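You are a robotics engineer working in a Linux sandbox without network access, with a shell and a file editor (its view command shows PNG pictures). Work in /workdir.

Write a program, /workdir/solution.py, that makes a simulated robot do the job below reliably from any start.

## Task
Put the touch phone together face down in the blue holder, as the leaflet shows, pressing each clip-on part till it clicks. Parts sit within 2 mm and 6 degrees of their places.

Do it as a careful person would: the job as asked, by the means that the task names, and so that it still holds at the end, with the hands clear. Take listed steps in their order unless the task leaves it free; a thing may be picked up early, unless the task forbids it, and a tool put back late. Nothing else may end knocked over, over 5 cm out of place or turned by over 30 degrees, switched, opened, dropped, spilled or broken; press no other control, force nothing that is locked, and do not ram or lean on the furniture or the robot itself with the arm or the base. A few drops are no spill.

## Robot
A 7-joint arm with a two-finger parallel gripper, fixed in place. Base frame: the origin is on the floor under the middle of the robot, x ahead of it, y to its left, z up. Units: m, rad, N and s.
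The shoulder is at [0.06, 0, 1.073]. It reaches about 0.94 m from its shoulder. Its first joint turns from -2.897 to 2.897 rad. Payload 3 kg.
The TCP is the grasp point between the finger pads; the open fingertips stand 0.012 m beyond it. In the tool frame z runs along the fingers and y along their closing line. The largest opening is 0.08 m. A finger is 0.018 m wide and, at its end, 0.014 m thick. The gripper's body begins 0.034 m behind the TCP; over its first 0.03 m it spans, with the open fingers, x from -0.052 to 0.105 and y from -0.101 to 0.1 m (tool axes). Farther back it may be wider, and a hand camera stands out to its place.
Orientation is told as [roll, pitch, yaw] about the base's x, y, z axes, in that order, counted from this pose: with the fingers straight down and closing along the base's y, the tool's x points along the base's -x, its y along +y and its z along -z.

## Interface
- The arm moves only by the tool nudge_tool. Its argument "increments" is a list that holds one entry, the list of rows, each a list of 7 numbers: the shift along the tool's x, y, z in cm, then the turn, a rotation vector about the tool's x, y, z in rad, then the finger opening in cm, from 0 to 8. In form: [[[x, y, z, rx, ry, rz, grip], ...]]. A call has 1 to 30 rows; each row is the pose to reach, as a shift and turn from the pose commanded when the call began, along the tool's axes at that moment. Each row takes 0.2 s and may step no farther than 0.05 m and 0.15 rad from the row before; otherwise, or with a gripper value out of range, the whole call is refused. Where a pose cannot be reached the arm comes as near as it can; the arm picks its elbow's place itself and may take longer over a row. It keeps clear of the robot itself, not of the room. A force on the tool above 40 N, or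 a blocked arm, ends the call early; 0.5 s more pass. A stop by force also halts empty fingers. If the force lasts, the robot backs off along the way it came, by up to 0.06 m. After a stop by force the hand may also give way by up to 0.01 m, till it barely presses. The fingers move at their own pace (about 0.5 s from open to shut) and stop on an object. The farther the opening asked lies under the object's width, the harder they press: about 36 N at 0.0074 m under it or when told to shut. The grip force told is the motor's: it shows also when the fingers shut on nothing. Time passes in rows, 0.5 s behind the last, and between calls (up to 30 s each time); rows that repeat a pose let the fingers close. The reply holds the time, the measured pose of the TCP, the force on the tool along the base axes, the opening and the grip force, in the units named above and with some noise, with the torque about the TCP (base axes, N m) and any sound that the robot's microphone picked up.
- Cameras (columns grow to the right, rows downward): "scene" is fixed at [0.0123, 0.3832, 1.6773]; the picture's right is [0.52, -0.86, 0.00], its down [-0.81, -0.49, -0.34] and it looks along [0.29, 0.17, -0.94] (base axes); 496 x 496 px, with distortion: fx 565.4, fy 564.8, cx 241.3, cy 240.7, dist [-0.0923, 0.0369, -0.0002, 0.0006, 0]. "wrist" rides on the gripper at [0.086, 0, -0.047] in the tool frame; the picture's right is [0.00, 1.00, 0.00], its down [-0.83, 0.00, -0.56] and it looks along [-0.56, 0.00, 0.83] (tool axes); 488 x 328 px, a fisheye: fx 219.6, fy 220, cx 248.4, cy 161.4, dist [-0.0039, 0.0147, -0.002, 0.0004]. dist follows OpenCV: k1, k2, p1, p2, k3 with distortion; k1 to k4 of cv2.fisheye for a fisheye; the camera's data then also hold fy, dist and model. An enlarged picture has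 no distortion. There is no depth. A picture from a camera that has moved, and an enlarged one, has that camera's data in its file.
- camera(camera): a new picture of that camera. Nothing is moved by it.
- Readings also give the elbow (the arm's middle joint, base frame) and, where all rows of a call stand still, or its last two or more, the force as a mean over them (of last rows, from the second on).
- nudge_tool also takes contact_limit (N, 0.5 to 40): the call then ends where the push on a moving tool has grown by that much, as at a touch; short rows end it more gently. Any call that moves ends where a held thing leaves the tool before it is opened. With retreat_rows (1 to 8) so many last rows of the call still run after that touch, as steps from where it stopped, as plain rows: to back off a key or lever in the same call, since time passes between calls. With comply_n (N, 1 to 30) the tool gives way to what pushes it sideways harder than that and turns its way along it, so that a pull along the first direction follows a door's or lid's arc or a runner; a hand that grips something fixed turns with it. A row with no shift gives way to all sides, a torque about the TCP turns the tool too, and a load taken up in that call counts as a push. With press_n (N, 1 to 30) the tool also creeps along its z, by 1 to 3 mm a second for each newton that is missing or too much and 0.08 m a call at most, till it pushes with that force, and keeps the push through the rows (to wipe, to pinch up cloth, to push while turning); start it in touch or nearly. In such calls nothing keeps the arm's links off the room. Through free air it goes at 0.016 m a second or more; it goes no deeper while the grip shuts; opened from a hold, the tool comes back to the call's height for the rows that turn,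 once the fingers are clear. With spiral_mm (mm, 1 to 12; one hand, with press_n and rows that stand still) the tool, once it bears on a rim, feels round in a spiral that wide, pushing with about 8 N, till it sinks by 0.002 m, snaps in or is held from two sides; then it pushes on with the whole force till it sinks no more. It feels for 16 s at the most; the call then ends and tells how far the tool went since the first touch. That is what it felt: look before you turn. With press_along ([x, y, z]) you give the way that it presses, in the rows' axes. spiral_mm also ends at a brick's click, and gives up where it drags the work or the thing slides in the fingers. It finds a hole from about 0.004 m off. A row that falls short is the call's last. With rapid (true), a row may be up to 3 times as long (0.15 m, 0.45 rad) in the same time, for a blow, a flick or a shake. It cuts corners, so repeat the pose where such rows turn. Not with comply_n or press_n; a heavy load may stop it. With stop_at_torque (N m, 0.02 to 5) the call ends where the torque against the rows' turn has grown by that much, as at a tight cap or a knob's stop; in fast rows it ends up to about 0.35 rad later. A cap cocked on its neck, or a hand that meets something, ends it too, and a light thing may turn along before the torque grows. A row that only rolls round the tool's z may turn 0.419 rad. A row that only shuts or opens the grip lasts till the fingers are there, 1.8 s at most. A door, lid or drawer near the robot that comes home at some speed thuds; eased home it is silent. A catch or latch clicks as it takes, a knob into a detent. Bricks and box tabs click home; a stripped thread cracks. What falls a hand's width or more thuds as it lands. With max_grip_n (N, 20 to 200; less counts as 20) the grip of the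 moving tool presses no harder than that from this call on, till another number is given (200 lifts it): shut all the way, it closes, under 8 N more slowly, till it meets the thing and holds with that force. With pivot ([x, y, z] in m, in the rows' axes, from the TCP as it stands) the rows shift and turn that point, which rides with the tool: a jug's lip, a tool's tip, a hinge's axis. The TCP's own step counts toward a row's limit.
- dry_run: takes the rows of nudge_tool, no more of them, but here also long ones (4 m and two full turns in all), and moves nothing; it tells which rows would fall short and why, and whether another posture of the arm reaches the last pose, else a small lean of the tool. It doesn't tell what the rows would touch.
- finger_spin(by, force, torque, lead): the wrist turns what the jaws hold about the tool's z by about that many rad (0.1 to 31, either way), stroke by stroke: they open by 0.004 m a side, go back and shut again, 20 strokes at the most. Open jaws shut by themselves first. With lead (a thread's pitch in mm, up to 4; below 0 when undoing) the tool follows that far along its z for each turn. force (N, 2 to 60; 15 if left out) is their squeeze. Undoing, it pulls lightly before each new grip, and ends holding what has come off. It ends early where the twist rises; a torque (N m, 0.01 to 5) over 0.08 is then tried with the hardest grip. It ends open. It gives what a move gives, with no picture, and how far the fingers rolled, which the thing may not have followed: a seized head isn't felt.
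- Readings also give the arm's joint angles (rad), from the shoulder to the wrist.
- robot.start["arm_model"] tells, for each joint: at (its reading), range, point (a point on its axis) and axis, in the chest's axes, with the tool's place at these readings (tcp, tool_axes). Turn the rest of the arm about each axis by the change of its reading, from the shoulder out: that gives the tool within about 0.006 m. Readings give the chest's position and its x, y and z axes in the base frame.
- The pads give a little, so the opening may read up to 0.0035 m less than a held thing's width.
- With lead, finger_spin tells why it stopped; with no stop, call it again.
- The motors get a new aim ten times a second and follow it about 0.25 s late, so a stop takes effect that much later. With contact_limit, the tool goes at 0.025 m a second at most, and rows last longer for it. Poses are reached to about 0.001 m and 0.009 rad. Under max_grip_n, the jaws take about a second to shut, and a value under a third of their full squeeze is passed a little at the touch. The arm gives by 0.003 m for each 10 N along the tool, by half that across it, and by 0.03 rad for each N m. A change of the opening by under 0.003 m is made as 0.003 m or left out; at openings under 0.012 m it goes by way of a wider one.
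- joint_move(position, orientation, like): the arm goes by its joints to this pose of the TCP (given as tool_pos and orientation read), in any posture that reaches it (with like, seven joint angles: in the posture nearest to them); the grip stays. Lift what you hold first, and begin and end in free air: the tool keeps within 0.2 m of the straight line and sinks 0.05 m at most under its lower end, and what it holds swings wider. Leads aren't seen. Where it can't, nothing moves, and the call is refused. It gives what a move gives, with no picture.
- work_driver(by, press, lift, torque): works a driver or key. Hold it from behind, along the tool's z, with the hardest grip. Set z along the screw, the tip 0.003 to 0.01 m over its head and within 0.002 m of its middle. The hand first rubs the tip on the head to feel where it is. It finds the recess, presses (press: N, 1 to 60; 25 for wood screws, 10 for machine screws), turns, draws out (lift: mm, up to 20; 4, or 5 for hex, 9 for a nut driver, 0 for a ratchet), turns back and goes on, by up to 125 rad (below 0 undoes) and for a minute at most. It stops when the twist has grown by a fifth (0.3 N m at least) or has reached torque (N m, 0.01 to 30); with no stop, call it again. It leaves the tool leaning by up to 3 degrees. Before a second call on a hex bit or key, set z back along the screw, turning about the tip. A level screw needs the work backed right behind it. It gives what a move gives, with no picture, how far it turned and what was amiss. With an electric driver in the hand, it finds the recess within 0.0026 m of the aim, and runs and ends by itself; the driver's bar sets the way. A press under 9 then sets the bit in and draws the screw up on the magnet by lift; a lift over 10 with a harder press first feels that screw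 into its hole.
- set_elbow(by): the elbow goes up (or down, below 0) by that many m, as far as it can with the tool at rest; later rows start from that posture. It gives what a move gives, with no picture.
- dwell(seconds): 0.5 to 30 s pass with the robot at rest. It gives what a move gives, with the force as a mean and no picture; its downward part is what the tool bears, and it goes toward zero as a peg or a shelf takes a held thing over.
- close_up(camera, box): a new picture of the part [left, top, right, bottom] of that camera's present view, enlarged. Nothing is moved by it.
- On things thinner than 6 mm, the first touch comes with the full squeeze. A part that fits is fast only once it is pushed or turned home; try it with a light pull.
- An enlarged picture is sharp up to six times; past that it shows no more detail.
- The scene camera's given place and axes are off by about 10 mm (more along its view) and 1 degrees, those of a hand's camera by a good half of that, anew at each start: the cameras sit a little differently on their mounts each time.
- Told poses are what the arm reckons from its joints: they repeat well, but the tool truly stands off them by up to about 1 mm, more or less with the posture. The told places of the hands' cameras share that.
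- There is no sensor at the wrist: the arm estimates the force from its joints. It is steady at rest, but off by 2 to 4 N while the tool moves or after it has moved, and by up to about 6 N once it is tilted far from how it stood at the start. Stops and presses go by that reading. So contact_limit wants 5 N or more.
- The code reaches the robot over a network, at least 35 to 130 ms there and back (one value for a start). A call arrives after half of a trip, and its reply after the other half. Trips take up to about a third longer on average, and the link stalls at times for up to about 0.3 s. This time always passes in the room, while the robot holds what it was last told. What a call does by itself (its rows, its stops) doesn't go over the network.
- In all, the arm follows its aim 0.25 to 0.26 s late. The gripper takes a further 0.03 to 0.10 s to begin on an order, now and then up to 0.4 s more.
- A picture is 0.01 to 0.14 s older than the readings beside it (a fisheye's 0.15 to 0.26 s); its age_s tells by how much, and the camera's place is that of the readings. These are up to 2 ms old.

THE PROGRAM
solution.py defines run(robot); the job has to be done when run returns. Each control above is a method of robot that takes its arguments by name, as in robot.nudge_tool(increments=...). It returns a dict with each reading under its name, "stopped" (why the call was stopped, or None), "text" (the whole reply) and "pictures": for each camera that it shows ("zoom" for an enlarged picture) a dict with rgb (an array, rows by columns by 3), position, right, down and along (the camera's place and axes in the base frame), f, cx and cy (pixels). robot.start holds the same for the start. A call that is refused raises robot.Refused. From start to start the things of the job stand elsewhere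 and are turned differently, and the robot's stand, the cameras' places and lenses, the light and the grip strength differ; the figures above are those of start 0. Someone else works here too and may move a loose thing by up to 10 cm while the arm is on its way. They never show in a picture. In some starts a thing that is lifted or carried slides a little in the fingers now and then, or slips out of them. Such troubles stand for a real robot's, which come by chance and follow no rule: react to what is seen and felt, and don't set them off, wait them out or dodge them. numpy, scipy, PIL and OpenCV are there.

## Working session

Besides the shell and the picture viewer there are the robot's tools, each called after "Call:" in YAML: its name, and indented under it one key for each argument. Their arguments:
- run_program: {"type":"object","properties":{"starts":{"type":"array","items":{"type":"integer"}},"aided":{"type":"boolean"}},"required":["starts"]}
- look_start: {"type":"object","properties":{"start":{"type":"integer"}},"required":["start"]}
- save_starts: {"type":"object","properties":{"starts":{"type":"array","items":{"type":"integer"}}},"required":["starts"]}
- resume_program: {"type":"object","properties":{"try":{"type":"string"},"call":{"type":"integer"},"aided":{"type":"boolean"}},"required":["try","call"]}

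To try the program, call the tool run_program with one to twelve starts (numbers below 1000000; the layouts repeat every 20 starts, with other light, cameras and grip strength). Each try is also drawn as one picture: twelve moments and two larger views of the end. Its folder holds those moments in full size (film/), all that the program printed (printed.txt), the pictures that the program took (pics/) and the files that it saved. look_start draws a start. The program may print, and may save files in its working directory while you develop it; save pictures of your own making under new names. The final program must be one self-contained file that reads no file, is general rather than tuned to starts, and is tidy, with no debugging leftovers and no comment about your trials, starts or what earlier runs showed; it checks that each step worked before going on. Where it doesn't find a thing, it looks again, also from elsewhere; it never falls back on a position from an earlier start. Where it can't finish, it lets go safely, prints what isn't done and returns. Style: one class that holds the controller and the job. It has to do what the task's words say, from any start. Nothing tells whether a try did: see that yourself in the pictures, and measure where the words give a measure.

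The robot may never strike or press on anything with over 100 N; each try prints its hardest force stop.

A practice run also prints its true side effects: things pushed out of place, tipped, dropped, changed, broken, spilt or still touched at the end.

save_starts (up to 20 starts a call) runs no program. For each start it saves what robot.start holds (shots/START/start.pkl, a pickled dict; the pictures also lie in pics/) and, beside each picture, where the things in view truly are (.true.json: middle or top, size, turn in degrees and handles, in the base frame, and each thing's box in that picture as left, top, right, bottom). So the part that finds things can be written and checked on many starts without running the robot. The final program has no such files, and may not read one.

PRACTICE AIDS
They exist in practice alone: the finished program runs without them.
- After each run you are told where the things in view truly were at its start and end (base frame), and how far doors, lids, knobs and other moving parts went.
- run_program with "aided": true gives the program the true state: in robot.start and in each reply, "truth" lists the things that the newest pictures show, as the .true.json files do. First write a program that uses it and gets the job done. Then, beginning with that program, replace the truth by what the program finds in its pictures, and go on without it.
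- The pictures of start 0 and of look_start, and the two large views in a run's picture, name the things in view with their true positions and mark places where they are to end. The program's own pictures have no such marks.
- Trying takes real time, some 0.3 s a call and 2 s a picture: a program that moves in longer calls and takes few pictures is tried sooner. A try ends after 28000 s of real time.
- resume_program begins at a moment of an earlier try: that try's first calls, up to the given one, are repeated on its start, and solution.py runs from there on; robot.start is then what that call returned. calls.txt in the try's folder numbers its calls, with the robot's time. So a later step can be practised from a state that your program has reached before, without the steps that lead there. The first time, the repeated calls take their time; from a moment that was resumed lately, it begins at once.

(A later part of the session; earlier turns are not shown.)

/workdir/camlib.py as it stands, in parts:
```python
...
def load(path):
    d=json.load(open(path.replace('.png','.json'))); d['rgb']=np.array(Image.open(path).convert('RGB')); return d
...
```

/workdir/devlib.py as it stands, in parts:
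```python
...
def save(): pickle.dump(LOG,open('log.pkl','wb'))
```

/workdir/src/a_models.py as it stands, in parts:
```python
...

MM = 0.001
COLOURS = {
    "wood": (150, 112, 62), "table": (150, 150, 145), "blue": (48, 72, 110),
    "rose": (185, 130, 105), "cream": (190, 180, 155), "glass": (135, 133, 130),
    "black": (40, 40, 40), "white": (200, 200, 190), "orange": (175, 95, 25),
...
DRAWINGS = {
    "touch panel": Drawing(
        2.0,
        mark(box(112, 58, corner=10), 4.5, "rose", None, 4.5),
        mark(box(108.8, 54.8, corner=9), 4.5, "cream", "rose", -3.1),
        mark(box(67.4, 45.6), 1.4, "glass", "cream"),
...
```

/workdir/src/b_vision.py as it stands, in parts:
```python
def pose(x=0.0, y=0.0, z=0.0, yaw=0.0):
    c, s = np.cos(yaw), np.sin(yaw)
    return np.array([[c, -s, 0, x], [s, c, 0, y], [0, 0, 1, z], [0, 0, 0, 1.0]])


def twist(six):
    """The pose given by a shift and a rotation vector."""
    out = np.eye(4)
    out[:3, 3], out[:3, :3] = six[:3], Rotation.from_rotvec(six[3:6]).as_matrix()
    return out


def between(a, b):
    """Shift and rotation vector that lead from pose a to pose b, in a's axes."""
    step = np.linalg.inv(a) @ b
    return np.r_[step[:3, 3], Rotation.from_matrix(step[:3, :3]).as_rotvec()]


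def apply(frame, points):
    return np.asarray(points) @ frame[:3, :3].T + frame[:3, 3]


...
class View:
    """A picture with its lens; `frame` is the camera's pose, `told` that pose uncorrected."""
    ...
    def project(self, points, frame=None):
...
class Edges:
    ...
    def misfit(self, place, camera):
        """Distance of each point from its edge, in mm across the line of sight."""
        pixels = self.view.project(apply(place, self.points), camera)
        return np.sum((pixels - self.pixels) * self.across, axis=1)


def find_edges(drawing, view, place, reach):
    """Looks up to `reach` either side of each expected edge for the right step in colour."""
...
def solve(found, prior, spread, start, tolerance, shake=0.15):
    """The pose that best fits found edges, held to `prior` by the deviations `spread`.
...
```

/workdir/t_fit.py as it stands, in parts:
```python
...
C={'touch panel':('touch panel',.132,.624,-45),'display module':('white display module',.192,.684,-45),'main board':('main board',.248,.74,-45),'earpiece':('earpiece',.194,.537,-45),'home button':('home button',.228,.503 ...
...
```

```bash
cd /workdir && cat src/b_vision.py && cat t_fit.py && cat devlib.py && cat job.py && cat kin.py
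```

```text
def pose(x=0.0, y=0.0, z=0.0, yaw=0.0):
    c, s = np.cos(yaw), np.sin(yaw)
    return np.array([[c, -s, 0, x], [s, c, 0, y], [0, 0, 1, z], [0, 0, 0, 1.0]])


def twist(six):
    """The pose given by a shift and a rotation vector."""
    out = np.eye(4)
    out[:3, 3], out[:3, :3] = six[:3], Rotation.from_rotvec(six[3:6]).as_matrix()
    return out


def between(a, b):
    """Shift and rotation vector that lead from pose a to pose b, in a's axes."""
    step = np.linalg.inv(a) @ b
    return np.r_[step[:3, 3], Rotation.from_matrix(step[:3, :3]).as_rotvec()]


def apply(frame, points):
    return np.asarray(points) @ frame[:3, :3].T + frame[:3, 3]


def yaw_of(frame):
    return np.arctan2(frame[1, 0], frame[0, 0])


def wrap(angle, period=2 * np.pi):
    return (angle + period / 2) % period - period / 2


class View:
    """A picture with its lens; `frame` is the camera's pose, `told` that pose uncorrected."""

    def __init__(self, picture, correction=np.eye(4)):
        self.lens = picture
        self.rgb = picture["rgb"].astype(np.float32)
        self.told = np.eye(4)
        axes = np.column_stack([picture["right"], picture["down"], picture["along"]])
        self.told[:3, :3] = Rotation.from_matrix(axes).as_matrix()
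        self.told[:3, 3] = picture["position"]
        self.frame = self.told @ correction

    def project(self, points, frame=None):
        frame = self.frame if frame is None else frame
        local = (points - frame[:3, 3]) @ frame[:3, :3]
        flat = local[..., :2] / np.maximum(local[..., 2:], 1e-3)
        lens = self.lens
        if "dist" in lens:
            r = np.linalg.norm(flat, axis=-1, keepdims=True) + 1e-9
            k = lens["dist"]
            if lens["model"] == "fisheye":
                a = np.arctan(r)
                flat = flat * a / r * np.polyval([k[3], k[2], k[1], k[0], 1], a * a)
            else:
                flat = flat * np.polyval([k[4], k[1], k[0], 1], np.minimum(r * r, 1))
        return flat * (lens["f"], lens.get("fy", lens["f"])) + (lens["cx"], lens["cy"])

    def sample(self, points):
        """Colours at a 2-d array of points, and whether each point is in the picture."""
        pixels = self.project(points).astype(np.float32)
        rows, columns = self.rgb.shape[:2]
        seen = np.all((pixels > 1) & (pixels < (columns - 2, rows - 2)), axis=-1)
        return cv2.remap(self.rgb, pixels, None, cv2.INTER_LINEAR,
                         borderMode=cv2.BORDER_REPLICATE), seen


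def edge_map(views, middle, half, cell):
    """Colour edges, of about unit strength, on a level grid round the pose `middle`."""
    xs, ys = (np.arange(-round(h / cell), round(h / cell) + 1) * cell for h in half)
    grid = apply(middle, np.stack([*np.meshgrid(xs, ys), np.zeros((len(ys), len(xs)))], axis=-1))
    edges = np.zeros(grid.shape[:2] + (6,), np.float32)
    best = np.zeros(grid.shape[:2], np.float32)
    for view in views:
        colours, seen = view.sample(grid)
        level = np.log(cv2.GaussianBlur(colours, (0, 0), 0.9) + 12)
        slope = np.dstack([cv2.Sobel(level, -1, 1, 0), cv2.Sobel(level, -1, 0, 1)]) / 8
        slope /= np.linalg.norm(slope, axis=-1, keepdims=True) + 0.03
        margin = cv2.distanceTransform(np.pad(seen, 1).astype(np.uint8), cv2.DIST_L2, 3)[1:-1, 1:-1]
        better = margin > best
        edges[better], best[better] = slope[better], margin[better]
    return edges


def scan(drawing, views, middle, half, turns, cell, grounds=("wood",)):
    """Best score and level pose of a drawing within `half` of the pose `middle`."""
    rim = int(drawing.radius / cell) + 2
    nx, ny = (round(h / cell) for h in half)
    edges = edge_map(views, middle @ pose(z=drawing.height),
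                     ((nx + rim) * cell, (ny + rim) * cell), cell)
    picked = np.unique(np.linspace(0, len(drawing.points) - 1, 120).astype(int))
    best = (-1.0, middle)
    for ground in grounds:
        contrast = drawing.contrast(ground)[picked]
        for turn in turns:
            axes = pose(yaw=turn)[:2, :2]
            cells = np.round(drawing.points[picked, :2] @ axes.T / cell).astype(int) + rim
            normals = drawing.normals[picked, :2] @ axes.T
            wanted = (normals[:, :, None] * contrast[:, None, :]).reshape(-1, 6).astype(np.float32)
            score = np.zeros((2 * ny + 1, 2 * nx + 1), np.float32)
            for (i, j), weights in zip(cells, wanted):
                score += cv2.transform(edges[j:j + 2 * ny + 1, i:i + 2 * nx + 1], weights[None])
            j, i = np.unravel_index(score.argmax(), score.shape)
            if score[j, i] / len(picked) > best[0]:
                best = (score[j, i] / len(picked),
                        middle @ pose((i - nx) * cell, (j - ny) * cell, yaw=turn))
    return best


@dataclass
class Edges:
    """Where a drawing's sample points were found in one view."""
    view: View
    points: np.ndarray
    pixels: np.ndarray
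    across: np.ndarray
    index: np.ndarray
    expected: np.ndarray

    def misfit(self, place, camera):
        """Distance of each point from its edge, in mm across the line of sight."""
        pixels = self.view.project(apply(place, self.points), camera)
        return np.sum((pixels - self.pixels) * self.across, axis=1)


def find_edges(drawing, view, place, reach):
    """Looks up to `reach` either side of each expected edge for the right step in colour."""
    points = apply(place, drawing.points)
    normals = drawing.normals @ place[:3, :3].T
    along = np.cross(place[:3, 2], normals)
    sight = view.frame[:3, 3] - points
    wall_shown = drawing.wall * np.sum(normals * sight, axis=1) / np.abs(sight @ place[:3, 2])
    pixel = np.linalg.norm(sight, axis=1).mean() / view.lens["f"]
    step = max(0.6 * pixel, reach / 25)
    count = int(reach / step) + 4
    offsets = np.arange(-count, count + 1) * step
    lines = points[:, None] + offsets[:, None] * normals[:, None]
    strips = [view.sample(lines + side * pixel * along[:, None]) for side in (-1.5, 0, 1.5)]
    profile = cv2.GaussianBlur(np.mean([s[0] for s in strips], axis=0), (5, 1), 1.0)
    usable = strips[1][1].all(axis=1) & (wall_shown < 0.2 * MM)

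    change = np.log(profile[:, 4:] + 12) - np.log(profile[:, :-4] + 12)
    size = np.linalg.norm(change, axis=-1)
    aligned = np.sum(change * drawing.contrast()[:, None], axis=-1)
    strength = np.where(drawing.outline[:, None], size, np.where(aligned > 0.6 * size, aligned, 0))
    slope = np.linalg.norm(profile[:, 3:-1] - profile[:, 1:-3], axis=-1)
    peak = (slope[:, 1:-1] >= slope[:, :-2]) & (slope[:, 1:-1] > slope[:, 2:])
    strength = strength[:, 1:-1] * peak
    nearness = np.exp(-0.5 * (offsets[3:-3] / reach) ** 2)
    rows, k = np.arange(len(points)), (np.sqrt(strength) * nearness).argmax(axis=1)
    left, top, right = (slope[rows, k + i] for i in range(3))
    found = offsets[k + 3] + step * 0.5 * (left - right) / np.minimum(left - 2 * top + right, -1e-6)

    index = np.flatnonzero(usable & (strength[rows, k] > 0.06))
    spots = points[index] + found[index, None] * normals[index]
    pixels = view.project(spots)
    tangent = view.project(spots + MM * along[index]) - pixels
    across = tangent[:, ::-1] * (1, -1) / np.linalg.norm(tangent, axis=1, keepdims=True)
    return Edges(view, drawing.points[index], pixels, across * pixel / MM, index, usable)


def solve(found, prior, spread, start, tolerance, shake=0.15):
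    """The pose that best fits found edges, held to `prior` by the deviations `spread`.

    Each view may also be turned a little, since a camera's told pose is unsteady by `shake` mm.
    """
    def residuals(x):
        place = prior @ twist(x[:6] * spread)
        out = [x]
        for edges, wobble in zip(found, x[6:].reshape(-1, 2)):
            camera = edges.view.frame @ twist(np.r_[0, 0, 0, wobble * shake / 130, 0])
            out.append(soften(edges.misfit(place, camera), tolerance))
        return np.concatenate(out)

    first = np.r_[between(prior, start) / spread, np.zeros(2 * len(found))]
    x = least_squares(residuals, first, max_nfev=25, xtol=1e-4).x
    cameras = [edges.view.frame @ twist(np.r_[0, 0, 0, wobble * shake / 130, 0])
               for edges, wobble in zip(found, x[6:].reshape(-1, 2))]
    return prior @ twist(x[:6] * spread), cameras


def soften(misfit, tolerance):
    """Residuals in which stray edges count for little."""
    return np.sign(misfit) * np.sqrt(np.log1p((misfit / tolerance) ** 2)) * tolerance / 0.2


@dataclass
class Fit:
    """A measured pose, the share of the edges that agree with it, and those edges."""
    place: np.ndarray
    quality: float
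    found: list


def fit(drawing, views, start, spread, prior=None, reach=1.5 * MM, shake=0.15):
    """Refines the pose `start` of a drawing on the edges in the views."""
    prior = start if prior is None else prior
    place = start
    for radius in (reach, reach * 0.6, 0.5 * MM, 0.35 * MM):
        found = [find_edges(drawing, view, place, radius) for view in views]
        place, cameras = solve(found, prior, np.asarray(spread), place, radius / MM / 4, shake)
    agree = sum(np.sum(np.abs(e.misfit(place, c)) < 0.15) for e, c in zip(found, cameras))
    return Fit(place, agree / max(sum(e.expected.sum() for e in found), 10), found)


import pickle,sys,time
exec(open('src/a_models.py').read()+open('src/b_vision.py').read())
np.set_printoptions(suppress=True,precision=2,linewidth=170)
L=pickle.load(open('runs/005_start16/log.pkl','rb')); d=twist(np.load('d16.npy'))
C={'touch panel':('touch panel',.132,.624,-45),'display module':('white display module',.192,.684,-45),'main board':('main board',.248,.74,-45),'earpiece':('earpiece',.194,.537,-45),'home button':('home button',.228,.503,-45),'ringer':('ringer',.226,.568,-45),'coin motor':('coin motor',.26,.534,-45),'shield can':('shield can',.262,.469,-45),'camera':('square camera',.296,.435,-45),'sim card':('yellow sim card',.293,.5,-45),'memory card':('memory card',.327,.466,-45),'inner frame':('inner frame',.379,.348,-44),'battery':('teal battery',.437,.408,-44),'back cover':('rose gold cover',.494,.467,-44),'holder':('holder',.3508,.5906,-45)}
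DRAWINGS['holder']=HOLDER
def report(D,f):
    # per mark and side: mean outward offset in mm
    for m in range(D.mark.max()+1):
        s=''
        for nm,n in (('e',(1,0)),('w',(-1,0)),('n',(0,1)),('s',(0,-1))):
            v=[]
            for e in f.found:
                P=apply(f.place,e.points); N=D.normals[e.index]@f.place[:3,:3].T
                g=np.sum((e.view.project(P+N*MM)-e.view.project(P))*e.across,axis=1)
                r=-e.misfit(f.place,e.view.frame)/g; k=(D.mark[e.index]==m)&(D.normals[e.index,:2]@n>.7)
                if k.sum()>1: v.append('%.2f'%np.median(r[k]))
            s+=' %s[%s]'%(nm,' '.join(v))
        print('     ',m,s)
if __name__=='__main__':
  for n,(tag,x,y,a) in C.items():
    V=[View(z,d) for z in L if z['tag']==tag]; D=DRAWINGS[n]; p0=pose(x,y,.759 if n=='holder' else .7568,np.radians(a))
    t=time.time(); sc,p=scan(D,V[:1] if len(V)==2 else V[::2],p0,(.01,.01),np.radians([-4,0,4]),.0005 if D.radius<.02 else .001); t1=time.time()
    f=fit(D,V,p,[.003,.003,.002,1e-4,1e-4,.05],shake=.01)
    print(n,'scan %.2f'%sc,between(p0,p)[[0,1,5]]*1000,'fit q %.2f'%f.quality,between(p0,f.place)[[0,1,2,5]]*1000,'%.2f %.2f s'%(t1-t,time.time()-t1))
    report(D,f)
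import numpy as np, time
from scipy.spatial.transform import Rotation as Rot
R0=np.diag([-1.,1,-1])
def Rz(a): return Rot.from_euler('z',a).as_matrix()
class Dev:
    def __init__(s,robot):
        s.r=robot; s.last=robot.start; s.grip=s.last['grip_width']*100; s.grip=min(s.grip,8)
    def pose(s,r=None):
        r=r or s.last
        return np.array(r['tool_pos']),Rot.from_euler('xyz',r['orientation']).as_matrix()@R0
    def go(s,p,R,grip=None,step=0.035,rstep=0.12,hold=1,**kw):
        if grip is not None: s.grip=grip
        while True:
            p0,Rc=s.pose()
            d=Rc.T@(np.array(p)-p0); w=Rot.from_matrix(Rc.T@R).as_rotvec()
            n=max(1,int(np.ceil(max(np.linalg.norm(d)/step,np.linalg.norm(w)/rstep))))
            rows=[list(np.r_[d*100*k/n,w*k/n,s.grip]) for k in range(1,n+1)]
            rows+= [rows[-1]]*hold
            s.last=s.r.nudge_tool(increments=[[[float(x) for x in r] for r in rows[:30]]],**kw)
            if len(rows)<=30 or s.last['stopped']: return s.last
    def zoom(s,P,half):
        import cv2
        pic=s.last['pictures']['wrist'] if 'wrist' in s.last.get('pictures',{}) else s.r.camera(camera='wrist')['pictures']['wrist']
        A=np.array([pic['right'],pic['down'],pic['along']]); c=A@(np.array(P)-pic['position'])
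        K=np.array([[pic['f'],0,pic['cx']],[0,pic['fy'],pic['cy']],[0,0,1]])
        px=cv2.fisheye.distortPoints((c[:2]/c[2]).reshape(1,1,2),K,np.array(pic['dist'],float)).ravel()
        h=half/np.linalg.norm(c)*pic['f']
        box=[int(max(0,px[0]-h)),int(max(0,px[1]-h*.67)),int(min(488,px[0]+h)),int(min(328,px[1]+h*.67))]
        r=s.r.close_up(camera='wrist',box=box); print(box,r['text'],r['pictures']['zoom']['rgb'].shape)
        return r
def _look(s,P,half,cam='wrist'):
    """zoom on point P without a fresh full picture"""
    import cv2
    pic=s.r.start['pictures']['wrist']
    p0,Rs=s.pose(s.r.start); p,R=s.pose()
    A=np.array([pic['right'],pic['down'],pic['along']])@Rs@R.T
    pos=p+R@Rs.T@(np.array(pic['position'])-p0)
    c=A@(np.array(P)-pos)
    K=np.array([[pic['f'],0,pic['cx']],[0,pic['fy'],pic['cy']],[0,0,1]])
    px=cv2.fisheye.distortPoints((c[:2]/c[2]).reshape(1,1,2),K,np.array(pic['dist'],float)).ravel()
    h=half/np.linalg.norm(c)*pic['f']
    box=[int(max(0,px[0]-h)),int(max(0,px[1]-h)),int(min(488,px[0]+h)),int(min(328,px[1]+h))]
    r=s.r.close_up(camera='wrist',box=box)
    return r
Dev.look=_look
def Ry(a): return Rot.from_euler('y',a).as_matrix()
def Rx(a): return Rot.from_euler('x',a).as_matrix()
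import pickle
LOG=[]
def _snap(s,P,half,tag):
    r=s.look(P,half); z=dict(r['pictures']['zoom']); z['tag']=tag
    for k in ('tool_pos','orientation','grip_width','joint angles'): z[k]=r.get(k,s.last[k])
    LOG.append(z); return r
Dev.snap=_snap
def save(): pickle.dump(LOG,open('log.pkl','wb'))
np.set_printoptions(suppress=True,precision=2,linewidth=160)
def run(robot):
    D=Dev(robot); out=open('out.txt','w')
    def pr(*a): print(*a,file=out,flush=True)
    T={t['name']:t for t in robot.start['truth']}
    a=np.radians(T['touch panel']['yaw']); U=Rz(a); o=np.array(T['touch panel']['centre']); o[2]=0
    R=Rz(a)@R0
    cp,cR=D.pose()
    def mv(p,Rn,n=None,hold=1,grip=8):
        nonlocal cp,cR
        d=cR.T@(p-cp); w=Rot.from_matrix(cR.T@Rn).as_rotvec()
        n=n or max(1,int(np.ceil(max(np.linalg.norm(d)/.035,np.linalg.norm(w)/.12))))
        rows=[[float(x) for x in np.r_[d*100*k/n,w*k/n,grip]] for k in range(1,n+1)]
        D.last=robot.nudge_tool(increments=[rows+[rows[-1]]*hold]); cp,cR=p.copy(),Rn; err('mv')
    def err(t):
        p,Rm=D.pose(); pr(t,D.last['clock'],U.T@(p-cp)*1000,U.T@Rot.from_matrix(Rm@cR.T).as_rotvec()*1000,D.last['joint angles'],D.last['ft_force'],D.last['stopped'])
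    def dw(k):
        for i in range(k): D.last=robot.dwell(seconds=0.5); err('  dw')
    mv(o+U@[.178,0,.95],R); dw(2)
    H=o+U@[.178,.131,.80]
    mv(H,R); dw(6)
    for d in ([.0003,0,0],[.0003,0,0],[0,-.0005,0],[0,0,-.0005],[0,0,-.01],[0,0,.01],[0,0,-.003]):
        pr('step',d); mv(cp+U@d,R); dw(2)
    pr('home pocket'); mv(o+U@[.178,.1,.81],Rz(a+np.pi/2)@R0); mv(o+U@[.132,.131,.79],Rz(a+np.pi/2)@R0); dw(3)
    mv(o+U@[.132,.131,.78],Rz(a+np.pi/2)@R0); dw(3)
    R2=Rz(a+np.pi/2)@R0
    for u in (0.2,0.38):
        mv(o+U@[u,.1,.86],R2); D.snap(o+U@[u,.25,.80],0.12,'leaf')
        mv(o+U@[u,.08,.96],R2); D.snap(o+U@[u,.25,.80],0.12,'leaf')
    mv(o+U@[.05,.03,.86],R2);  D.snap(o+U@[0,.23,.78],0.12,'leaf')
    mv(o+U@[.0,.0,.84],R2);  D.snap(o+U@[0,0,.75],0.12,'tray')
    mv(o+U@[.0,.0,.84],R,grip=0)
    mv(o+U@[.0,-.058,.80],R,grip=0,hold=3); D.snap(o+U@[0,-.03,.75],0.08,'tray')
    # push the tray's left side a little
    mv(o+U@[-.082,.0,.80],R,grip=0)
    mv(o+U@[-.082,.0,.7545],R,grip=0,hold=3)
    r=D.go(o+U@[-.069,.0,.7545],R,grip=0,step=0.001,contact_limit=8); pr(r['text'])
    D.go(o+U@[-.09,.0,.7545],R,grip=0); D.go(o+U@[-.09,.0,.85],R,grip=0)
    pr([ (t['name'],t['centre'],t['yaw'],t['size']) for t in robot.camera(camera='wrist')['truth'] if 'rest' in t['name']])
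    save()
import numpy as np, pickle, json
from scipy.spatial.transform import Rotation as Rot
from scipy.optimize import least_squares
R0=np.diag([-1.,1,-1])
class Arm:
    def __init__(s,start):
        m=start['arm_model']; s.at=np.array(m['at']); s.rng=np.array(m['range']); s.c=np.array(start['chest position'])
        s.pt=np.array(m['point']); s.ax=np.array(m['axis']); s.ax/=np.linalg.norm(s.ax,axis=1)[:,None]
        s.tcp=np.array(m['tcp']); s.axes=np.array(m['tool_axes']).T
    def fk(s,q):
        R=np.eye(3); t=np.zeros(3); pts=[]
        for i in range(7):
            pts.append(R@s.pt[i]+t+s.c)
            Ri=Rot.from_rotvec(s.ax[i]*(q[i]-s.at[i])).as_matrix()
            t=t+R@(s.pt[i]-Ri@s.pt[i]); R=R@Ri
        return R@s.tcp+t+s.c,R@s.axes,np.array(pts)
    def ik(s,p,R,q0):
        def f(q):
            pp,RR,_=s.fk(q)
            return np.r_[pp-p,0.3*Rot.from_matrix(RR@R.T).as_rotvec(),1e-4*(q-q0)]
        r=least_squares(f,np.clip(q0,s.rng[:,0]+1e-3,s.rng[:,1]-1e-3),bounds=(s.rng[:,0],s.rng[:,1]))
        return r.x,np.linalg.norm(r.fun[:6])
```

```bash
cd /workdir && cat meas.py ba0.py camlib.py mont.py; ls runs/005_start16 runs/005_start16/pics | head -80; python3 -c "
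import pickle
L=pickle.load(open('runs/005_start16/log.pkl','rb'))
for i,z in enumerate(L): print(i,z['tag'],z['tool_pos'],z['orientation'],round(z['f']))
"
```

```text
from ba0 import *
from PIL import Image
d=np.load('d16.npy')
def views(tag): return [z for z in L if z['tag']==tag]
def grid(z,c,yaw,h,u0,u1,v0,v1,res=0.08,step=5):
    cs,sn=np.cos(yaw),np.sin(yaw); um,vm=(u0+u1)/2000,(v0+v1)/2000
    im,_=ortho(z,d,[c[0]+cs*um-sn*vm,c[1]+sn*um+cs*vm,h],yaw,((u1-u0)/1000,(v1-v0)/1000),res/1000)
    im=np.ascontiguousarray(np.clip(im*1.25,0,255).astype(np.uint8))
    for u in range(int(np.ceil(u0)),int(u1)+1):
        x=int(round((u-u0)/res-.5)); cv2.line(im,(x,0),(x,10 if u%step==0 else 4),(255,255,0))
        if u%step==0:
            cv2.putText(im,str(u),(x-8,22),0,.38,(255,255,0))
            for v in range(int(np.ceil(v0)),int(v1)+1):
                if v%step==0: cv2.drawMarker(im,(x,int(round((v1-v)/res-.5))),(0,255,255),0,5)
    for v in range(int(np.ceil(v0)),int(v1)+1):
        y=int(round((v1-v)/res-.5)); cv2.line(im,(0,y),(10 if v%step==0 else 4,y),(255,255,0))
        if v%step==0: cv2.putText(im,str(v),(12,y+4),0,.38,(255,255,0))
    return im
def caminfo(z,c,yaw):
    o,A=cam(z,d); cs,sn=np.cos(yaw),np.sin(yaw); q=o[:2]-c[:2]
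    return np.array([cs*q[0]+sn*q[1],-sn*q[0]+cs*q[1],o[2]-0.756])*1000
def tile(rows,path):
    rows=[np.hstack([np.pad(i,((0,max(j.shape[0] for j in r)-i.shape[0]),(0,2),(0,0))) for i in r]) for r in rows]
    w=max(r.shape[1] for r in rows)
    Image.fromarray(np.vstack([np.pad(r,((0,2),(0,w-r.shape[1]),(0,0))) for r in rows])).save(path)
import pickle,numpy as np,cv2
from scipy.spatial.transform import Rotation as Rot
from scipy.optimize import least_squares
np.set_printoptions(suppress=True,precision=3,linewidth=160)
L=pickle.load(open('runs/005_start16/log.pkl','rb'))
def cam(z,d):
    A=np.array([z['right'],z['down'],z['along']]).T
    u,_,vt=np.linalg.svd(A);A=u@vt
    return z['position']+A@d[:3],A@Rot.from_rotvec(d[3:6]).as_matrix()
def proj(z,d,P):
    o,A=cam(z,d); c=(P-o)@A
    return c[:,:2]/c[:,2:]*z['f']+[z['cx'],z['cy']]
def back(z,d,px,h):
    o,A=cam(z,d); r=np.c_[(px-[z['cx'],z['cy']])/z['f'],np.ones(len(px))]@A.T
    return o+r*((h-o[2])/r[:,2])[:,None]
def ortho(z,d,c,yaw,size,res):
    u=(np.arange(int(size[0]/res))+.5)*res-size[0]/2; v=size[1]/2-(np.arange(int(size[1]/res))+.5)*res
    U,V=np.meshgrid(u,v); cs,sn=np.cos(yaw),np.sin(yaw)
    P=np.stack([c[0]+cs*U-sn*V,c[1]+sn*U+cs*V,np.full(U.shape,c[2])],-1)
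    px=proj(z,d,P.reshape(-1,3)).reshape(*U.shape,2).astype(np.float32)
    return cv2.remap(z['rgb'],px[...,0],px[...,1],cv2.INTER_CUBIC),px
if __name__=='__main__':
    B=L[:13]; d=np.zeros(6); c=np.array([.437,.408,.761]); 
    sift=cv2.SIFT_create()
    for it in range(3):
        O=[ortho(z,d,c,0,(.08,.08),.00015) for z in B]
        G=[cv2.cvtColor(o[0],cv2.COLOR_RGB2GRAY) for o in O]
        p0=cv2.goodFeaturesToTrack(G[0],150,0.1,6)
        P0=back(B[0],d,O[0][1][p0[:,0,1].astype(int),p0[:,0,0].astype(int)],c[2])
        loc=(P0[:,:2]-c[:2])@np.array([[.719,.695],[-.695,.719]]); p0=p0[(abs(loc[:,0])<.021)&(abs(loc[:,1])<.017)]
        obs=[]
        k0,d0=sift.detectAndCompute(G[0],None)
        for i,g in enumerate(G):
            k,dd=sift.detectAndCompute(g,None); m=cv2.BFMatcher(crossCheck=True).match(d0,dd)
            H,_=cv2.findHomography(np.float32([k0[x.queryIdx].pt for x in m]),np.float32([k[x.trainIdx].pt for x in m]),cv2.RANSAC,1.5)
            gw=cv2.warpPerspective(g,H,g.shape[::-1],flags=cv2.WARP_INVERSE_MAP|cv2.INTER_CUBIC)
            nz=lambda a:np.clip(128+(a.astype(float)-cv2.GaussianBlur(a.astype(float),(0,0),6)),0,255).astype(np.uint8)
            p1,st,er=cv2.calcOpticalFlowPyrLK(nz(G[0]),nz(gw),p0,None,winSize=(17,17),maxLevel=0)
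            ok=np.linalg.norm(p1-p0,axis=2).ravel()<1
            q=cv2.perspectiveTransform(p1,H)
            px=cv2.remap(O[i][1],q[...,0],q[...,1],cv2.INTER_LINEAR).reshape(-1,2)
            obs.append((px,ok))
        def res(x,full=False):
            Ps=np.array([back(z,x[:6],o[0],x[6])[:,:2] for z,o in zip(B,obs)]); W=np.array([o[1] for o in obs])[...,None]
            m=(Ps*W).sum(0)/W.sum(0); r=(Ps-m)*W*1000
            return (r,W,m) if full else r.ravel()
        s=least_squares(res,np.r_[d,c[2]],x_scale=1e-3); d=s.x[:6]; c[2]=s.x[6]
        r,W,m=res(s.x,True)
        print(s.x*1000,np.sqrt((r**2).sum()/W.sum()),len(p0))
    for i in range(len(B)):
        mm=r[i].sum(0)/W[i].sum(); print(i,W[i].sum(),mm,np.sqrt((((r[i]-mm)*W[i])**2).sum()/W[i].sum()))
    np.save('d16.npy',d)
import numpy as np, cv2, json
from PIL import Image
def load(path):
    d=json.load(open(path.replace('.png','.json'))); d['rgb']=np.array(Image.open(path).convert('RGB')); return d
def axes(p): return np.array([p['right'],p['down'],p['along']],float).T
def rays(p,px):
    px=np.asarray(px,float).reshape(-1,1,2)
    K=np.array([[p['f'],0,p['cx']],[0,p.get('fy',p['f']),p['cy']],[0,0,1]])
    m=p.get('model')
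    if m=='fisheye': n=cv2.fisheye.undistortPoints(px,K,np.array(p['dist'],float))
    else: n=cv2.undistortPoints(px,K,np.array(p.get('dist',np.zeros(5)),float))
    n=np.c_[n.reshape(-1,2),np.ones(len(px))]
    d=n@axes(p).T
    return d/np.linalg.norm(d,axis=1)[:,None]
def onplane(p,px,z):
    d=rays(p,px); o=np.array(p['position']); return o+d*((z-o[2])/d[:,2])[:,None]
def tri(obs):
    A=np.zeros((3,3));b=np.zeros(3)
    for o,d in obs:
        M=np.eye(3)-np.outer(d,d);A+=M;b+=M@o
    return np.linalg.solve(A,b)
import sys
from PIL import Image
out=sys.argv[1]; cols=int(sys.argv[2]); sc=float(sys.argv[3]); fs=sys.argv[4:]
ims=[Image.open(f).convert('RGB') for f in fs]
ims=[i.resize((int(i.width*sc),int(i.height*sc)),Image.LANCZOS) for i in ims]
w=max(i.width for i in ims);h=max(i.height for i in ims)
W=Image.new('RGB',(w*cols,h*((len(ims)+cols-1)//cols)))
for k,i in enumerate(ims): W.paste(i,(w*(k%cols),h*(k//cols)))
W.save(out)
runs/005_start16:
calls.txt
film
film.png
log.pkl
pics
printed.txt
solution.py

runs/005_start16/pics:
000_scene.json
000_scene.png
000_wrist.json
000_wrist.png
003_zoom.json
003_zoom.png
006_zoom.json
006_zoom.png
008_zoom.json
008_zoom.png
010_zoom.json
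010_zoom.png
013_zoom.json
013_zoom.png
015_zoom.json
015_zoom.png
017_zoom.json
017_zoom.png
020_zoom.json
020_zoom.png
022_zoom.json
022_zoom.png
025_zoom.json
025_zoom.png
027_zoom.json
027_zoom.png
030_zoom.json
030_zoom.png
032_zoom.json
032_zoom.png
036_zoom.json
036_zoom.png
037_zoom.json
037_zoom.png
040_zoom.json
040_zoom.png
041_zoom.json
041_zoom.png
043_zoom.json
043_zoom.png
045_zoom.json
045_zoom.png
048_zoom.json
048_zoom.png
053_zoom.json
053_zoom.png
055_zoom.json
055_zoom.png
059_zoom.json
059_zoom.png
061_zoom.json
061_zoom.png
063_zoom.json
063_zoom.png
066_zoom.json
066_zoom.png
068_zoom.json
068_zoom.png
070_zoom.json
070_zoom.png
073_zoom.json
073_zoom.png
075_zoom.json
075_zoom.png
077_zoom.json
077_zoom.png
080_zoom.json
080_zoom.png
082_zoom.json
082_zoom.png
0 bat [0.4375, 0.4076, 0.8184] [0.0, 0.001, -0.783] 903
1 bat [0.4723, 0.3723, 0.8182] [0.0, 0.001, -0.783] 667
2 bat [0.4083, 0.3803, 0.8177] [0.0, -0.002, -0.791] 858
3 bat [0.4512, 0.4216, 0.818] [-0.002, -0.002, -0.782] 890
4 bat [0.4371, 0.4089, 0.8678] [0.004, -0.003, -0.79] 1191
5 bat [0.4369, 0.4075, 0.7933] [-0.002, 0.002, -0.784] 731
6 bat [0.4369, 0.409, 0.8281] [0.002, 0.299, -0.78] 1024
7 bat [0.4371, 0.4073, 0.8277] [0.004, -0.299, -0.791] 847
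8 bat [0.4371, 0.4083, 0.838] [-0.005, 0.0, -0.084] 1025
9 bat [0.4371, 0.4074, 0.8376] [0.0, 0.005, 0.782] 1022
10 bat [0.4369, 0.4077, 0.838] [0.003, -0.005, 1.519] 1020
11 bat [0.4373, 0.4088, 0.838] [0.0, 0.003, 2.313] 1025
12 bat [0.4364, 0.4077, 0.8184] [0.003, -0.003, 0.785] 901
13 fing [0.3168, 0.5802, 0.8099] [-0.002, -0.002, -0.787] 652
14 fing [0.3168, 0.5802, 0.8099] [-0.002, -0.002, -0.787] 657
15 fing [0.3169, 0.5817, 0.8099] [-0.002, -0.002, -0.787] 690
16 fing [0.3169, 0.5817, 0.8099] [-0.002, -0.002, -0.787] 699
17 fing [0.3165, 0.5804, 0.8099] [0.0, 0.005, -0.787] 474
18 fing [0.3159, 0.5813, 0.8106] [0.003, -0.004, -0.78] 585
19 fing [0.3172, 0.5806, 0.8096] [0.007, 0.005, -0.789] 745
20 touch [0.3309, 0.5949, 0.7701] [-0.002, -0.002, -0.789] 745
21 touch [0.331, 0.5949, 0.77] [-0.002, 0.0, -0.789] 745
22 holder [0.3372, 0.5739, 0.8501] [-0.002, 0.0, -0.784] 566
23 holder [0.278, 0.6342, 0.81] [0.003, -0.002, -0.783] 666
24 holder [0.3695, 0.5413, 0.85] [-0.002, 0.002, -0.791] 570
25 holder [0.3093, 0.6025, 0.81] [0.0, 0.003, -0.784] 664
26 holder [0.4012, 0.5099, 0.8507] [0.001, -0.005, -0.784] 573
27 holder [0.3412, 0.5707, 0.81] [0.002, 0.004, -0.785] 664
28 touch panel [0.1524, 0.6032, 0.8194] [0.002, -0.003, -0.787] 636
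29 touch panel [0.0926, 0.6633, 0.7997] [-0.003, -0.004, -0.784] 923
30 touch panel [0.2035, 0.553, 0.8198] [0.0, 0.005, -0.784] 646
31 touch panel [0.1427, 0.6125, 0.8] [-0.002, 0.002, -0.785] 921
32 white display module [0.2134, 0.6636, 0.8166] [0.003, -0.003, -0.785] 632
33 white display module [0.1517, 0.7231, 0.7973] [-0.002, 0.0, -0.785] 930
34 white display module [0.2635, 0.6126, 0.817] [-0.002, 0.0, -0.785] 637
35 white display module [0.2037, 0.6733, 0.7972] [-0.002, 0.0, -0.785] 930
36 earpiece [0.2395, 0.4905, 0.8162] [0.002, -0.001, -0.785] 1190
37 earpiece [0.1796, 0.5517, 0.7976] [0.0, 0.002, -0.787] 1685
38 home button [0.274, 0.4567, 0.8172] [0.002, 0.0, -0.787] 1205
39 home button [0.214, 0.5172, 0.7962] [0.002, 0.0, -0.787] 1678
40 main board [0.2396, 0.6911, 0.8171] [0.002, -0.002, -0.787] 593
41 main board [0.1798, 0.7515, 0.7971] [0.0, 0.003, -0.78] 885
42 main board [0.2908, 0.6395, 0.8176] [-0.007, 0.0, -0.786] 587
43 main board [0.2319, 0.7011, 0.7966] [0.002, -0.001, -0.786] 882
44 ringer [0.2715, 0.5213, 0.8184] [0.002, -0.001, -0.786] 1203
45 ringer [0.2117, 0.5828, 0.7976] [0.002, -0.001, -0.786] 1678
46 coin motor [0.3063, 0.4881, 0.818] [0.002, -0.001, -0.786] 1190
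47 coin motor [0.2455, 0.5477, 0.7981] [0.0, 0.004, -0.785] 1685
48 shield can [0.3079, 0.423, 0.8169] [-0.007, 0.0, -0.786] 1210
49 shield can [0.248, 0.4831, 0.7979] [0.002, 0.0, -0.787] 1688
50 square camera [0.342, 0.3892, 0.82] [0.002, 0.0, -0.787] 1210
51 square camera [0.2812, 0.4491, 0.799] [0.0, 0.0, -0.78] 1675
52 inner frame [0.3993, 0.3276, 0.8198] [0.002, 0.002, -0.787] 644
53 inner frame [0.3401, 0.3875, 0.7985] [0.0, -0.002, -0.787] 912
54 inner frame [0.4507, 0.2765, 0.8194] [0.0, -0.002, -0.787] 640
55 inner frame [0.3895, 0.3364, 0.7989] [0.0, -0.002, -0.787] 920
56 yellow sim card [0.3385, 0.4538, 0.8162] [0.0, 0.004, -0.78] 1208
57 yellow sim card [0.2792, 0.5145, 0.7958] [-0.004, -0.002, -0.784] 1682
58 memory card [0.3732, 0.4196, 0.8161] [-0.004, -0.002, -0.784] 1186
59 memory card [0.3131, 0.4806, 0.7967] [0.007, 0.004, -0.787] 1716
60 teal battery [0.4828, 0.3614, 0.818] [-0.003, -0.002, -0.785] 633
61 teal battery [0.4233, 0.4229, 0.7978] [-0.003, -0.002, -0.785] 919
62 rose gold cover [0.4859, 0.4178, 0.8193] [0.007, 0.005, -0.784] 595
63 rose gold cover [0.4262, 0.4784, 0.7989] [-0.004, 0.0, -0.785] 874
64 rose gold cover [0.5363, 0.367, 0.819] [-0.003, 0.0, -0.787] 588
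65 rose gold cover [0.4772, 0.4275, 0.7994] [0.005, -0.002, -0.787] 880
```

View /workdir/start0/pics/000_scene.png

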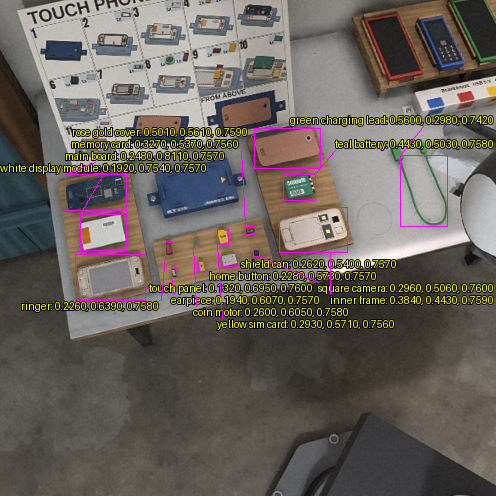

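```bash
cd /workdir && python3 - <<'E'
s=open('src/b_vision.py').read()
a=s.index('def solve(found'); 
s=s[:a]+'''def robust_step(misfits, x, tolerance):
    """Improves the unknowns x, each in units of its expected size; stray edges count little."""
    first = misfits(x)
    slopes = np.column_stack([(misfits(x + step) - first) / 0.01 for step in 0.01 * np.eye(len(x))])
    change = np.zeros(len(x))
    for width in tolerance * np.array([4, 3, 2, 1.5, 1, 1, 1, 1]):
        weights = 1 / (1 + ((first + slopes @ change) / width) ** 2) ** 2 / EDGE_NOISE ** 2
        change = -np.linalg.solve((slopes.T * weights) @ slopes + np.eye(len(x)),
                                  (slopes.T * weights) @ first + x)
    return x + change


def shaken(camera, wobble):
    """A camera's pose, turned a little: its told pose is unsteady by about SHAKE."""
    return camera @ twist(np.r_[0, 0, 0, wobble * SHAKE, 0])


@dataclass
class Fit:
    """A measured pose, the share of the edges that agree with it, and those edges."""
    place: np.ndarray
    quality: float
    found: list


def fit(drawing, views, start, spread, prior=None, reach=1.5 * MM, shake=1.0):
    """Refines the pose `start` of a drawing, held to `prior` by the deviations `spread`."""
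    prior = start if prior is None else prior

    def misfits(x):
        place = prior @ twist(x[:6] * spread)
        return np.concatenate([edges.misfit(place, shaken(edges.view.frame, wobble * shake))
                               for edges, wobble in zip(found, x[6:].reshape(-1, 2))])

    x = np.r_[between(prior, start) / spread, np.zeros(2 * len(views))]
    for radius in (reach, reach * 0.6, 0.5 * MM, 0.35 * MM):
        found = [find_edges(drawing, view, prior @ twist(x[:6] * spread), radius) for view in views]
        x = robust_step(misfits, x, radius / MM / 2)
    expected = sum(edges.expected.sum() for edges in found)
    return Fit(prior @ twist(x[:6] * spread), np.sum(np.abs(misfits(x)) < 0.15) / max(expected, 10), found)


'''
open('src/b_vision.py','w').write(s)
s=open('src/a_models.py').read()
s=s.replace("from scipy.optimize import least_squares\n","").replace("MM = 0.001\n","MM = 0.001\nEDGE_NOISE = 0.2   # mm, of one edge point\nSHAKE = 0.0012     # rad, of the hand camera's told pose\n")
open('src/a_models.py','w').write(s)
E
python3 t_fit.py
```

```text
touch panel scan 0.38 [0. 0. 0.] fit q 0.55 [0.11 0.2  0.24 1.18] 0.02 0.08 s
      0  e[-0.02 -0.19] w[-0.35] n[-0.22 -0.02 0.13 -0.09] s[0.01 0.06 -0.31 -0.04]
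      1  e[] w[-0.42 0.04] n[] s[]
      2  e[0.37 0.34 -0.01] w[0.01 0.40] n[-0.03 0.13 0.35 0.13] s[0.28 0.21 -0.09 0.13]
      3  e[0.05 -0.06] w[-0.03 0.07] n[0.14 -0.09] s[-0.14 0.11]
display module scan 0.84 [-1. -1.  0.] fit q 0.83 [ 0.06 -0.73  0.34 -2.12] 0.01 0.04 s
      0  e[0.07 -0.43] w[] n[-0.02 0.08 0.05 -0.16] s[-0.02 0.09 -0.22 0.07]
      1  e[-0.05 -0.09] w[] n[-0.05 0.00] s[-0.09 -0.00]
main board scan 0.77 [ 0. -0.  0.] fit q 0.63 [ 0.24  0.    0.16 -4.8 ] 0.01 0.05 s
      0  e[-0.06 0.07] w[0.06] n[0.09 0.01 -0.14 0.33] s[0.12 0.26 0.15]
      1  e[-0.17 0.03 -0.02] w[0.09 -0.02] n[0.11 0.08 -0.26 0.16] s[-0.06 0.03 0.26 -0.08]
      2  e[-0.15 0.05 0.06] w[0.11 -0.07] n[0.11 0.11 -0.23 0.21] s[-0.09 0.02 0.24 -0.08]
      3  e[-0.26 0.03 0.05] w[-0.04] n[-0.19 -0.09] s[]
      4  e[0.06 -0.03] w[-0.02] n[-0.11 -0.18] s[]
      5  e[0.08 0.09 0.32] w[0.06 0.00 -0.15] n[0.18 -0.09 0.26] s[-0.16 0.09 -0.26]
earpiece scan 0.90 [0.5 0.  0. ] fit q 1.00 [ 0.89 -0.09 -0.09 -1.88] 0.00 0.01 s
      0  e[-0.03 -0.12] w[] n[0.05 -0.05] s[-0.04 0.06]
      1  e[-0.02 0.04] w[-0.07 -0.15] n[0.01 -0.09] s[-0.09 0.01]
home button scan 0.78 [0.5 0.  0. ] fit q 0.78 [ 0.49 -0.   -0.17  2.43] 0.00 0.01 s
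      0  e[-0.05 -0.02] w[] n[0.03 -0.13] s[-0.06 0.09]
      1  e[0.11 0.29] w[-0.05 -0.34] n[0.04 -0.16] s[0.02 0.20]
ringer scan 0.83 [ 0.  -0.5  0. ] fit q 0.91 [ 0.39 -0.76 -0.17 -2.64] 0.00 0.02 s
      0  e[-0.06 -0.19] w[] n[0.07 -0.07] s[-0.17 0.08]
      1  e[0.02 0.08] w[-0.03 -0.05] n[0.08 -0.09] s[-0.18 0.07]
coin motor scan 0.89 [ 0. -1.  0.] fit q 1.00 [-0.16 -0.84  0.18 -0.07] 0.00 0.01 s
      0  e[0.02 -0.03] w[] n[-0.01 0.06] s[0.04 -0.05]
      1  e[0.01 0.07] w[0.01 0.05] n[-0.02 0.08] s[0.04 -0.02]
shield can scan 0.86 [ 0.5 -0.5  0. ] fit q 0.70 [ 0.53 -0.24 -0.35 -0.17] 0.01 0.02 s
      0  e[-0.31 0.02] w[-0.00] n[-0.03 -0.29] s[-0.06 -0.23]
      1  e[-0.00 0.39] w[0.03 -0.32] n[0.01 -0.13] s[0.01 -0.03]
camera scan 0.84 [-0.  0.  0.] fit q 0.81 [ 0.24 -0.19  0.59 -1.93] 0.00 0.01 s
      0  e[0.01 0.12] w[] n[0.02 -0.06] s[-0.04 0.06]
      1  e[-0.04] w[-0.01 0.02] n[0.01 0.01] s[-0.05]
sim card scan 0.74 [0.5 0.5 0. ] fit q 1.00 [ 0.72 -0.14  0.03 -2.  ] 0.01 0.02 s
      0  e[0.04 0.01] w[0.04] n[0.03 -0.07] s[-0.05 0.02]
      1  e[-0.01 -0.01] w[] n[-0.01 -0.01] s[]
memory card scan 0.84 [-0.  -0.5  0. ] fit q 0.99 [-0.01 -0.12  0.32 -1.81] 0.00 0.01 s
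      0  e[-0.02 0.01] w[-0.01] n[] s[-0.03 -0.07]
      1  e[-0.01 0.05] w[0.01] n[-0.10 0.04] s[]
      2  e[] w[] n[] s[0.05 0.00]
inner frame scan 0.75 [-1.  0.  0.] fit q 0.77 [-0.27 -0.55 -0.   -2.6 ] 0.01 0.06 s
      0  e[-0.09 0.06] w[-0.16] n[0.06 -0.10 0.02 -0.03] s[-0.05 0.05 -0.17 -0.01]
      1  e[] w[-0.37 -0.03] n[] s[]
      2  e[-0.01 0.00 0.05] w[0.02] n[] s[]
      3  e[0.08 0.03 0.14] w[0.04 0.06 -0.02] n[-0.04 0.12 0.03] s[0.15 -0.04 0.07]
      4  e[] w[-0.13 0.10] n[0.05 -0.10 0.05 -0.02] s[-0.02 0.08 -0.14 -0.01]
      5  e[-0.05] w[0.12 0.00] n[0.23 0.19] s[-0.20 -0.08]
battery scan 0.78 [0. 0. 0.] fit q 0.90 [-0.26 -0.12  0.08 -2.66] 0.00 0.02 s
      0  e[] w[0.01] n[0.12 -0.01] s[-0.03 0.01]
      1  e[-0.01 -0.15] w[-0.00 0.22] n[-0.04 -0.15] s[-0.03 0.07]
      2  e[0.06 -0.04] w[] n[] s[]
      3  e[] w[] n[0.11 0.01] s[-0.01 0.10]
back cover scan 0.77 [0. 0. 0.] fit q 0.72 [ 0.05  0.1  -0.01 -2.51] 0.01 0.04 s
      0  e[-0.21 -0.16] w[-0.01] n[0.03 0.04 -0.02 0.28] s[]
      1  e[-0.14 0.01] w[-0.39 0.18 0.03] n[-0.26 0.01 0.05] s[-0.13 0.02 -0.01]
      2  e[-0.15 -0.01] w[-0.37 0.19 0.06] n[-0.21 -0.01 0.04] s[-0.11 0.03 -0.00]
      3  e[-0.01 0.06] w[-0.04 -0.02] n[] s[]
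holder scan 0.62 [-1.  0.  0.] fit q 0.61 [-0.36 -0.2   0.55 -1.03] 0.02 0.06 s
      0  e[] w[] n[0.14 -0.20 0.29 0.03 0.08 -0.11] s[0.08 0.30 -0.10 0.05 0.04 -0.10]
      1  e[-0.43 0.06] w[] n[] s[]
      2  e[] w[0.14 -0.07 0.00 0.17] n[0.02 0.20 0.15 -0.19] s[0.20 -0.01 -0.06 -0.41]
```

```bash
cd /workdir && cat > viz.py <<'E'
from PIL import Image
def overlay(D,f,scale=2,which=None):
    out=[]
    for e in f.found:
        v=e.view; im=np.ascontiguousarray(np.clip(cv2.resize(v.rgb,None,fx=scale,fy=scale,interpolation=cv2.INTER_CUBIC)*1.2,0,255).astype(np.uint8))
        P=v.project(apply(f.place,D.points))
        for p,u in zip(P,e.expected):
            cv2.circle(im,tuple(int(round(((c+.5)*scale-.5)*16)) for c in p),18,(255,0,0) if u else (255,0,255),-1,cv2.LINE_AA,4)
        for p in e.pixels:
            cv2.circle(im,tuple(int(round(((c+.5)*scale-.5)*16)) for c in p),14,(0,255,0),-1,cv2.LINE_AA,4)
        out.append(im)
    return out
def sheet(ims,cols,path,scale=1):
    h=max(i.shape[0] for i in ims); w=max(i.shape[1] for i in ims)
    W=np.zeros((h*((len(ims)+cols-1)//cols),w*cols,3),np.uint8)
    for k,i in enumerate(ims): W[h*(k//cols):h*(k//cols)+i.shape[0],w*(k%cols):w*(k%cols)+i.shape[1]]=i
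    if scale!=1: W=cv2.resize(W,None,fx=scale,fy=scale,interpolation=cv2.INTER_AREA)
    Image.fromarray(W).save(path)
E
cat > t2.py <<'E'
exec(open('t_fit.py').read().split("if __name__")[0]); exec(open('viz.py').read())
ims=[]
for n in sys.argv[1:]:
    tag,x,y,a=C[n]
    V=[View(z,d) for z in L if z['tag']==tag]; D=DRAWINGS[n]; p0=pose(x,y,.759 if n=='holder' else .7568,np.radians(a))
    f=fit(D,V,p0,np.array([.003,.003,.002,1e-4,1e-4,.05])); ims+=overlay(D,f,1.6)
sheet(ims,2 if len(ims)<5 else 3,'pics/o.png',1 if len(ims)<5 else .8)
E
python3 t2.py 'touch panel'
```

```text
(no output)
```

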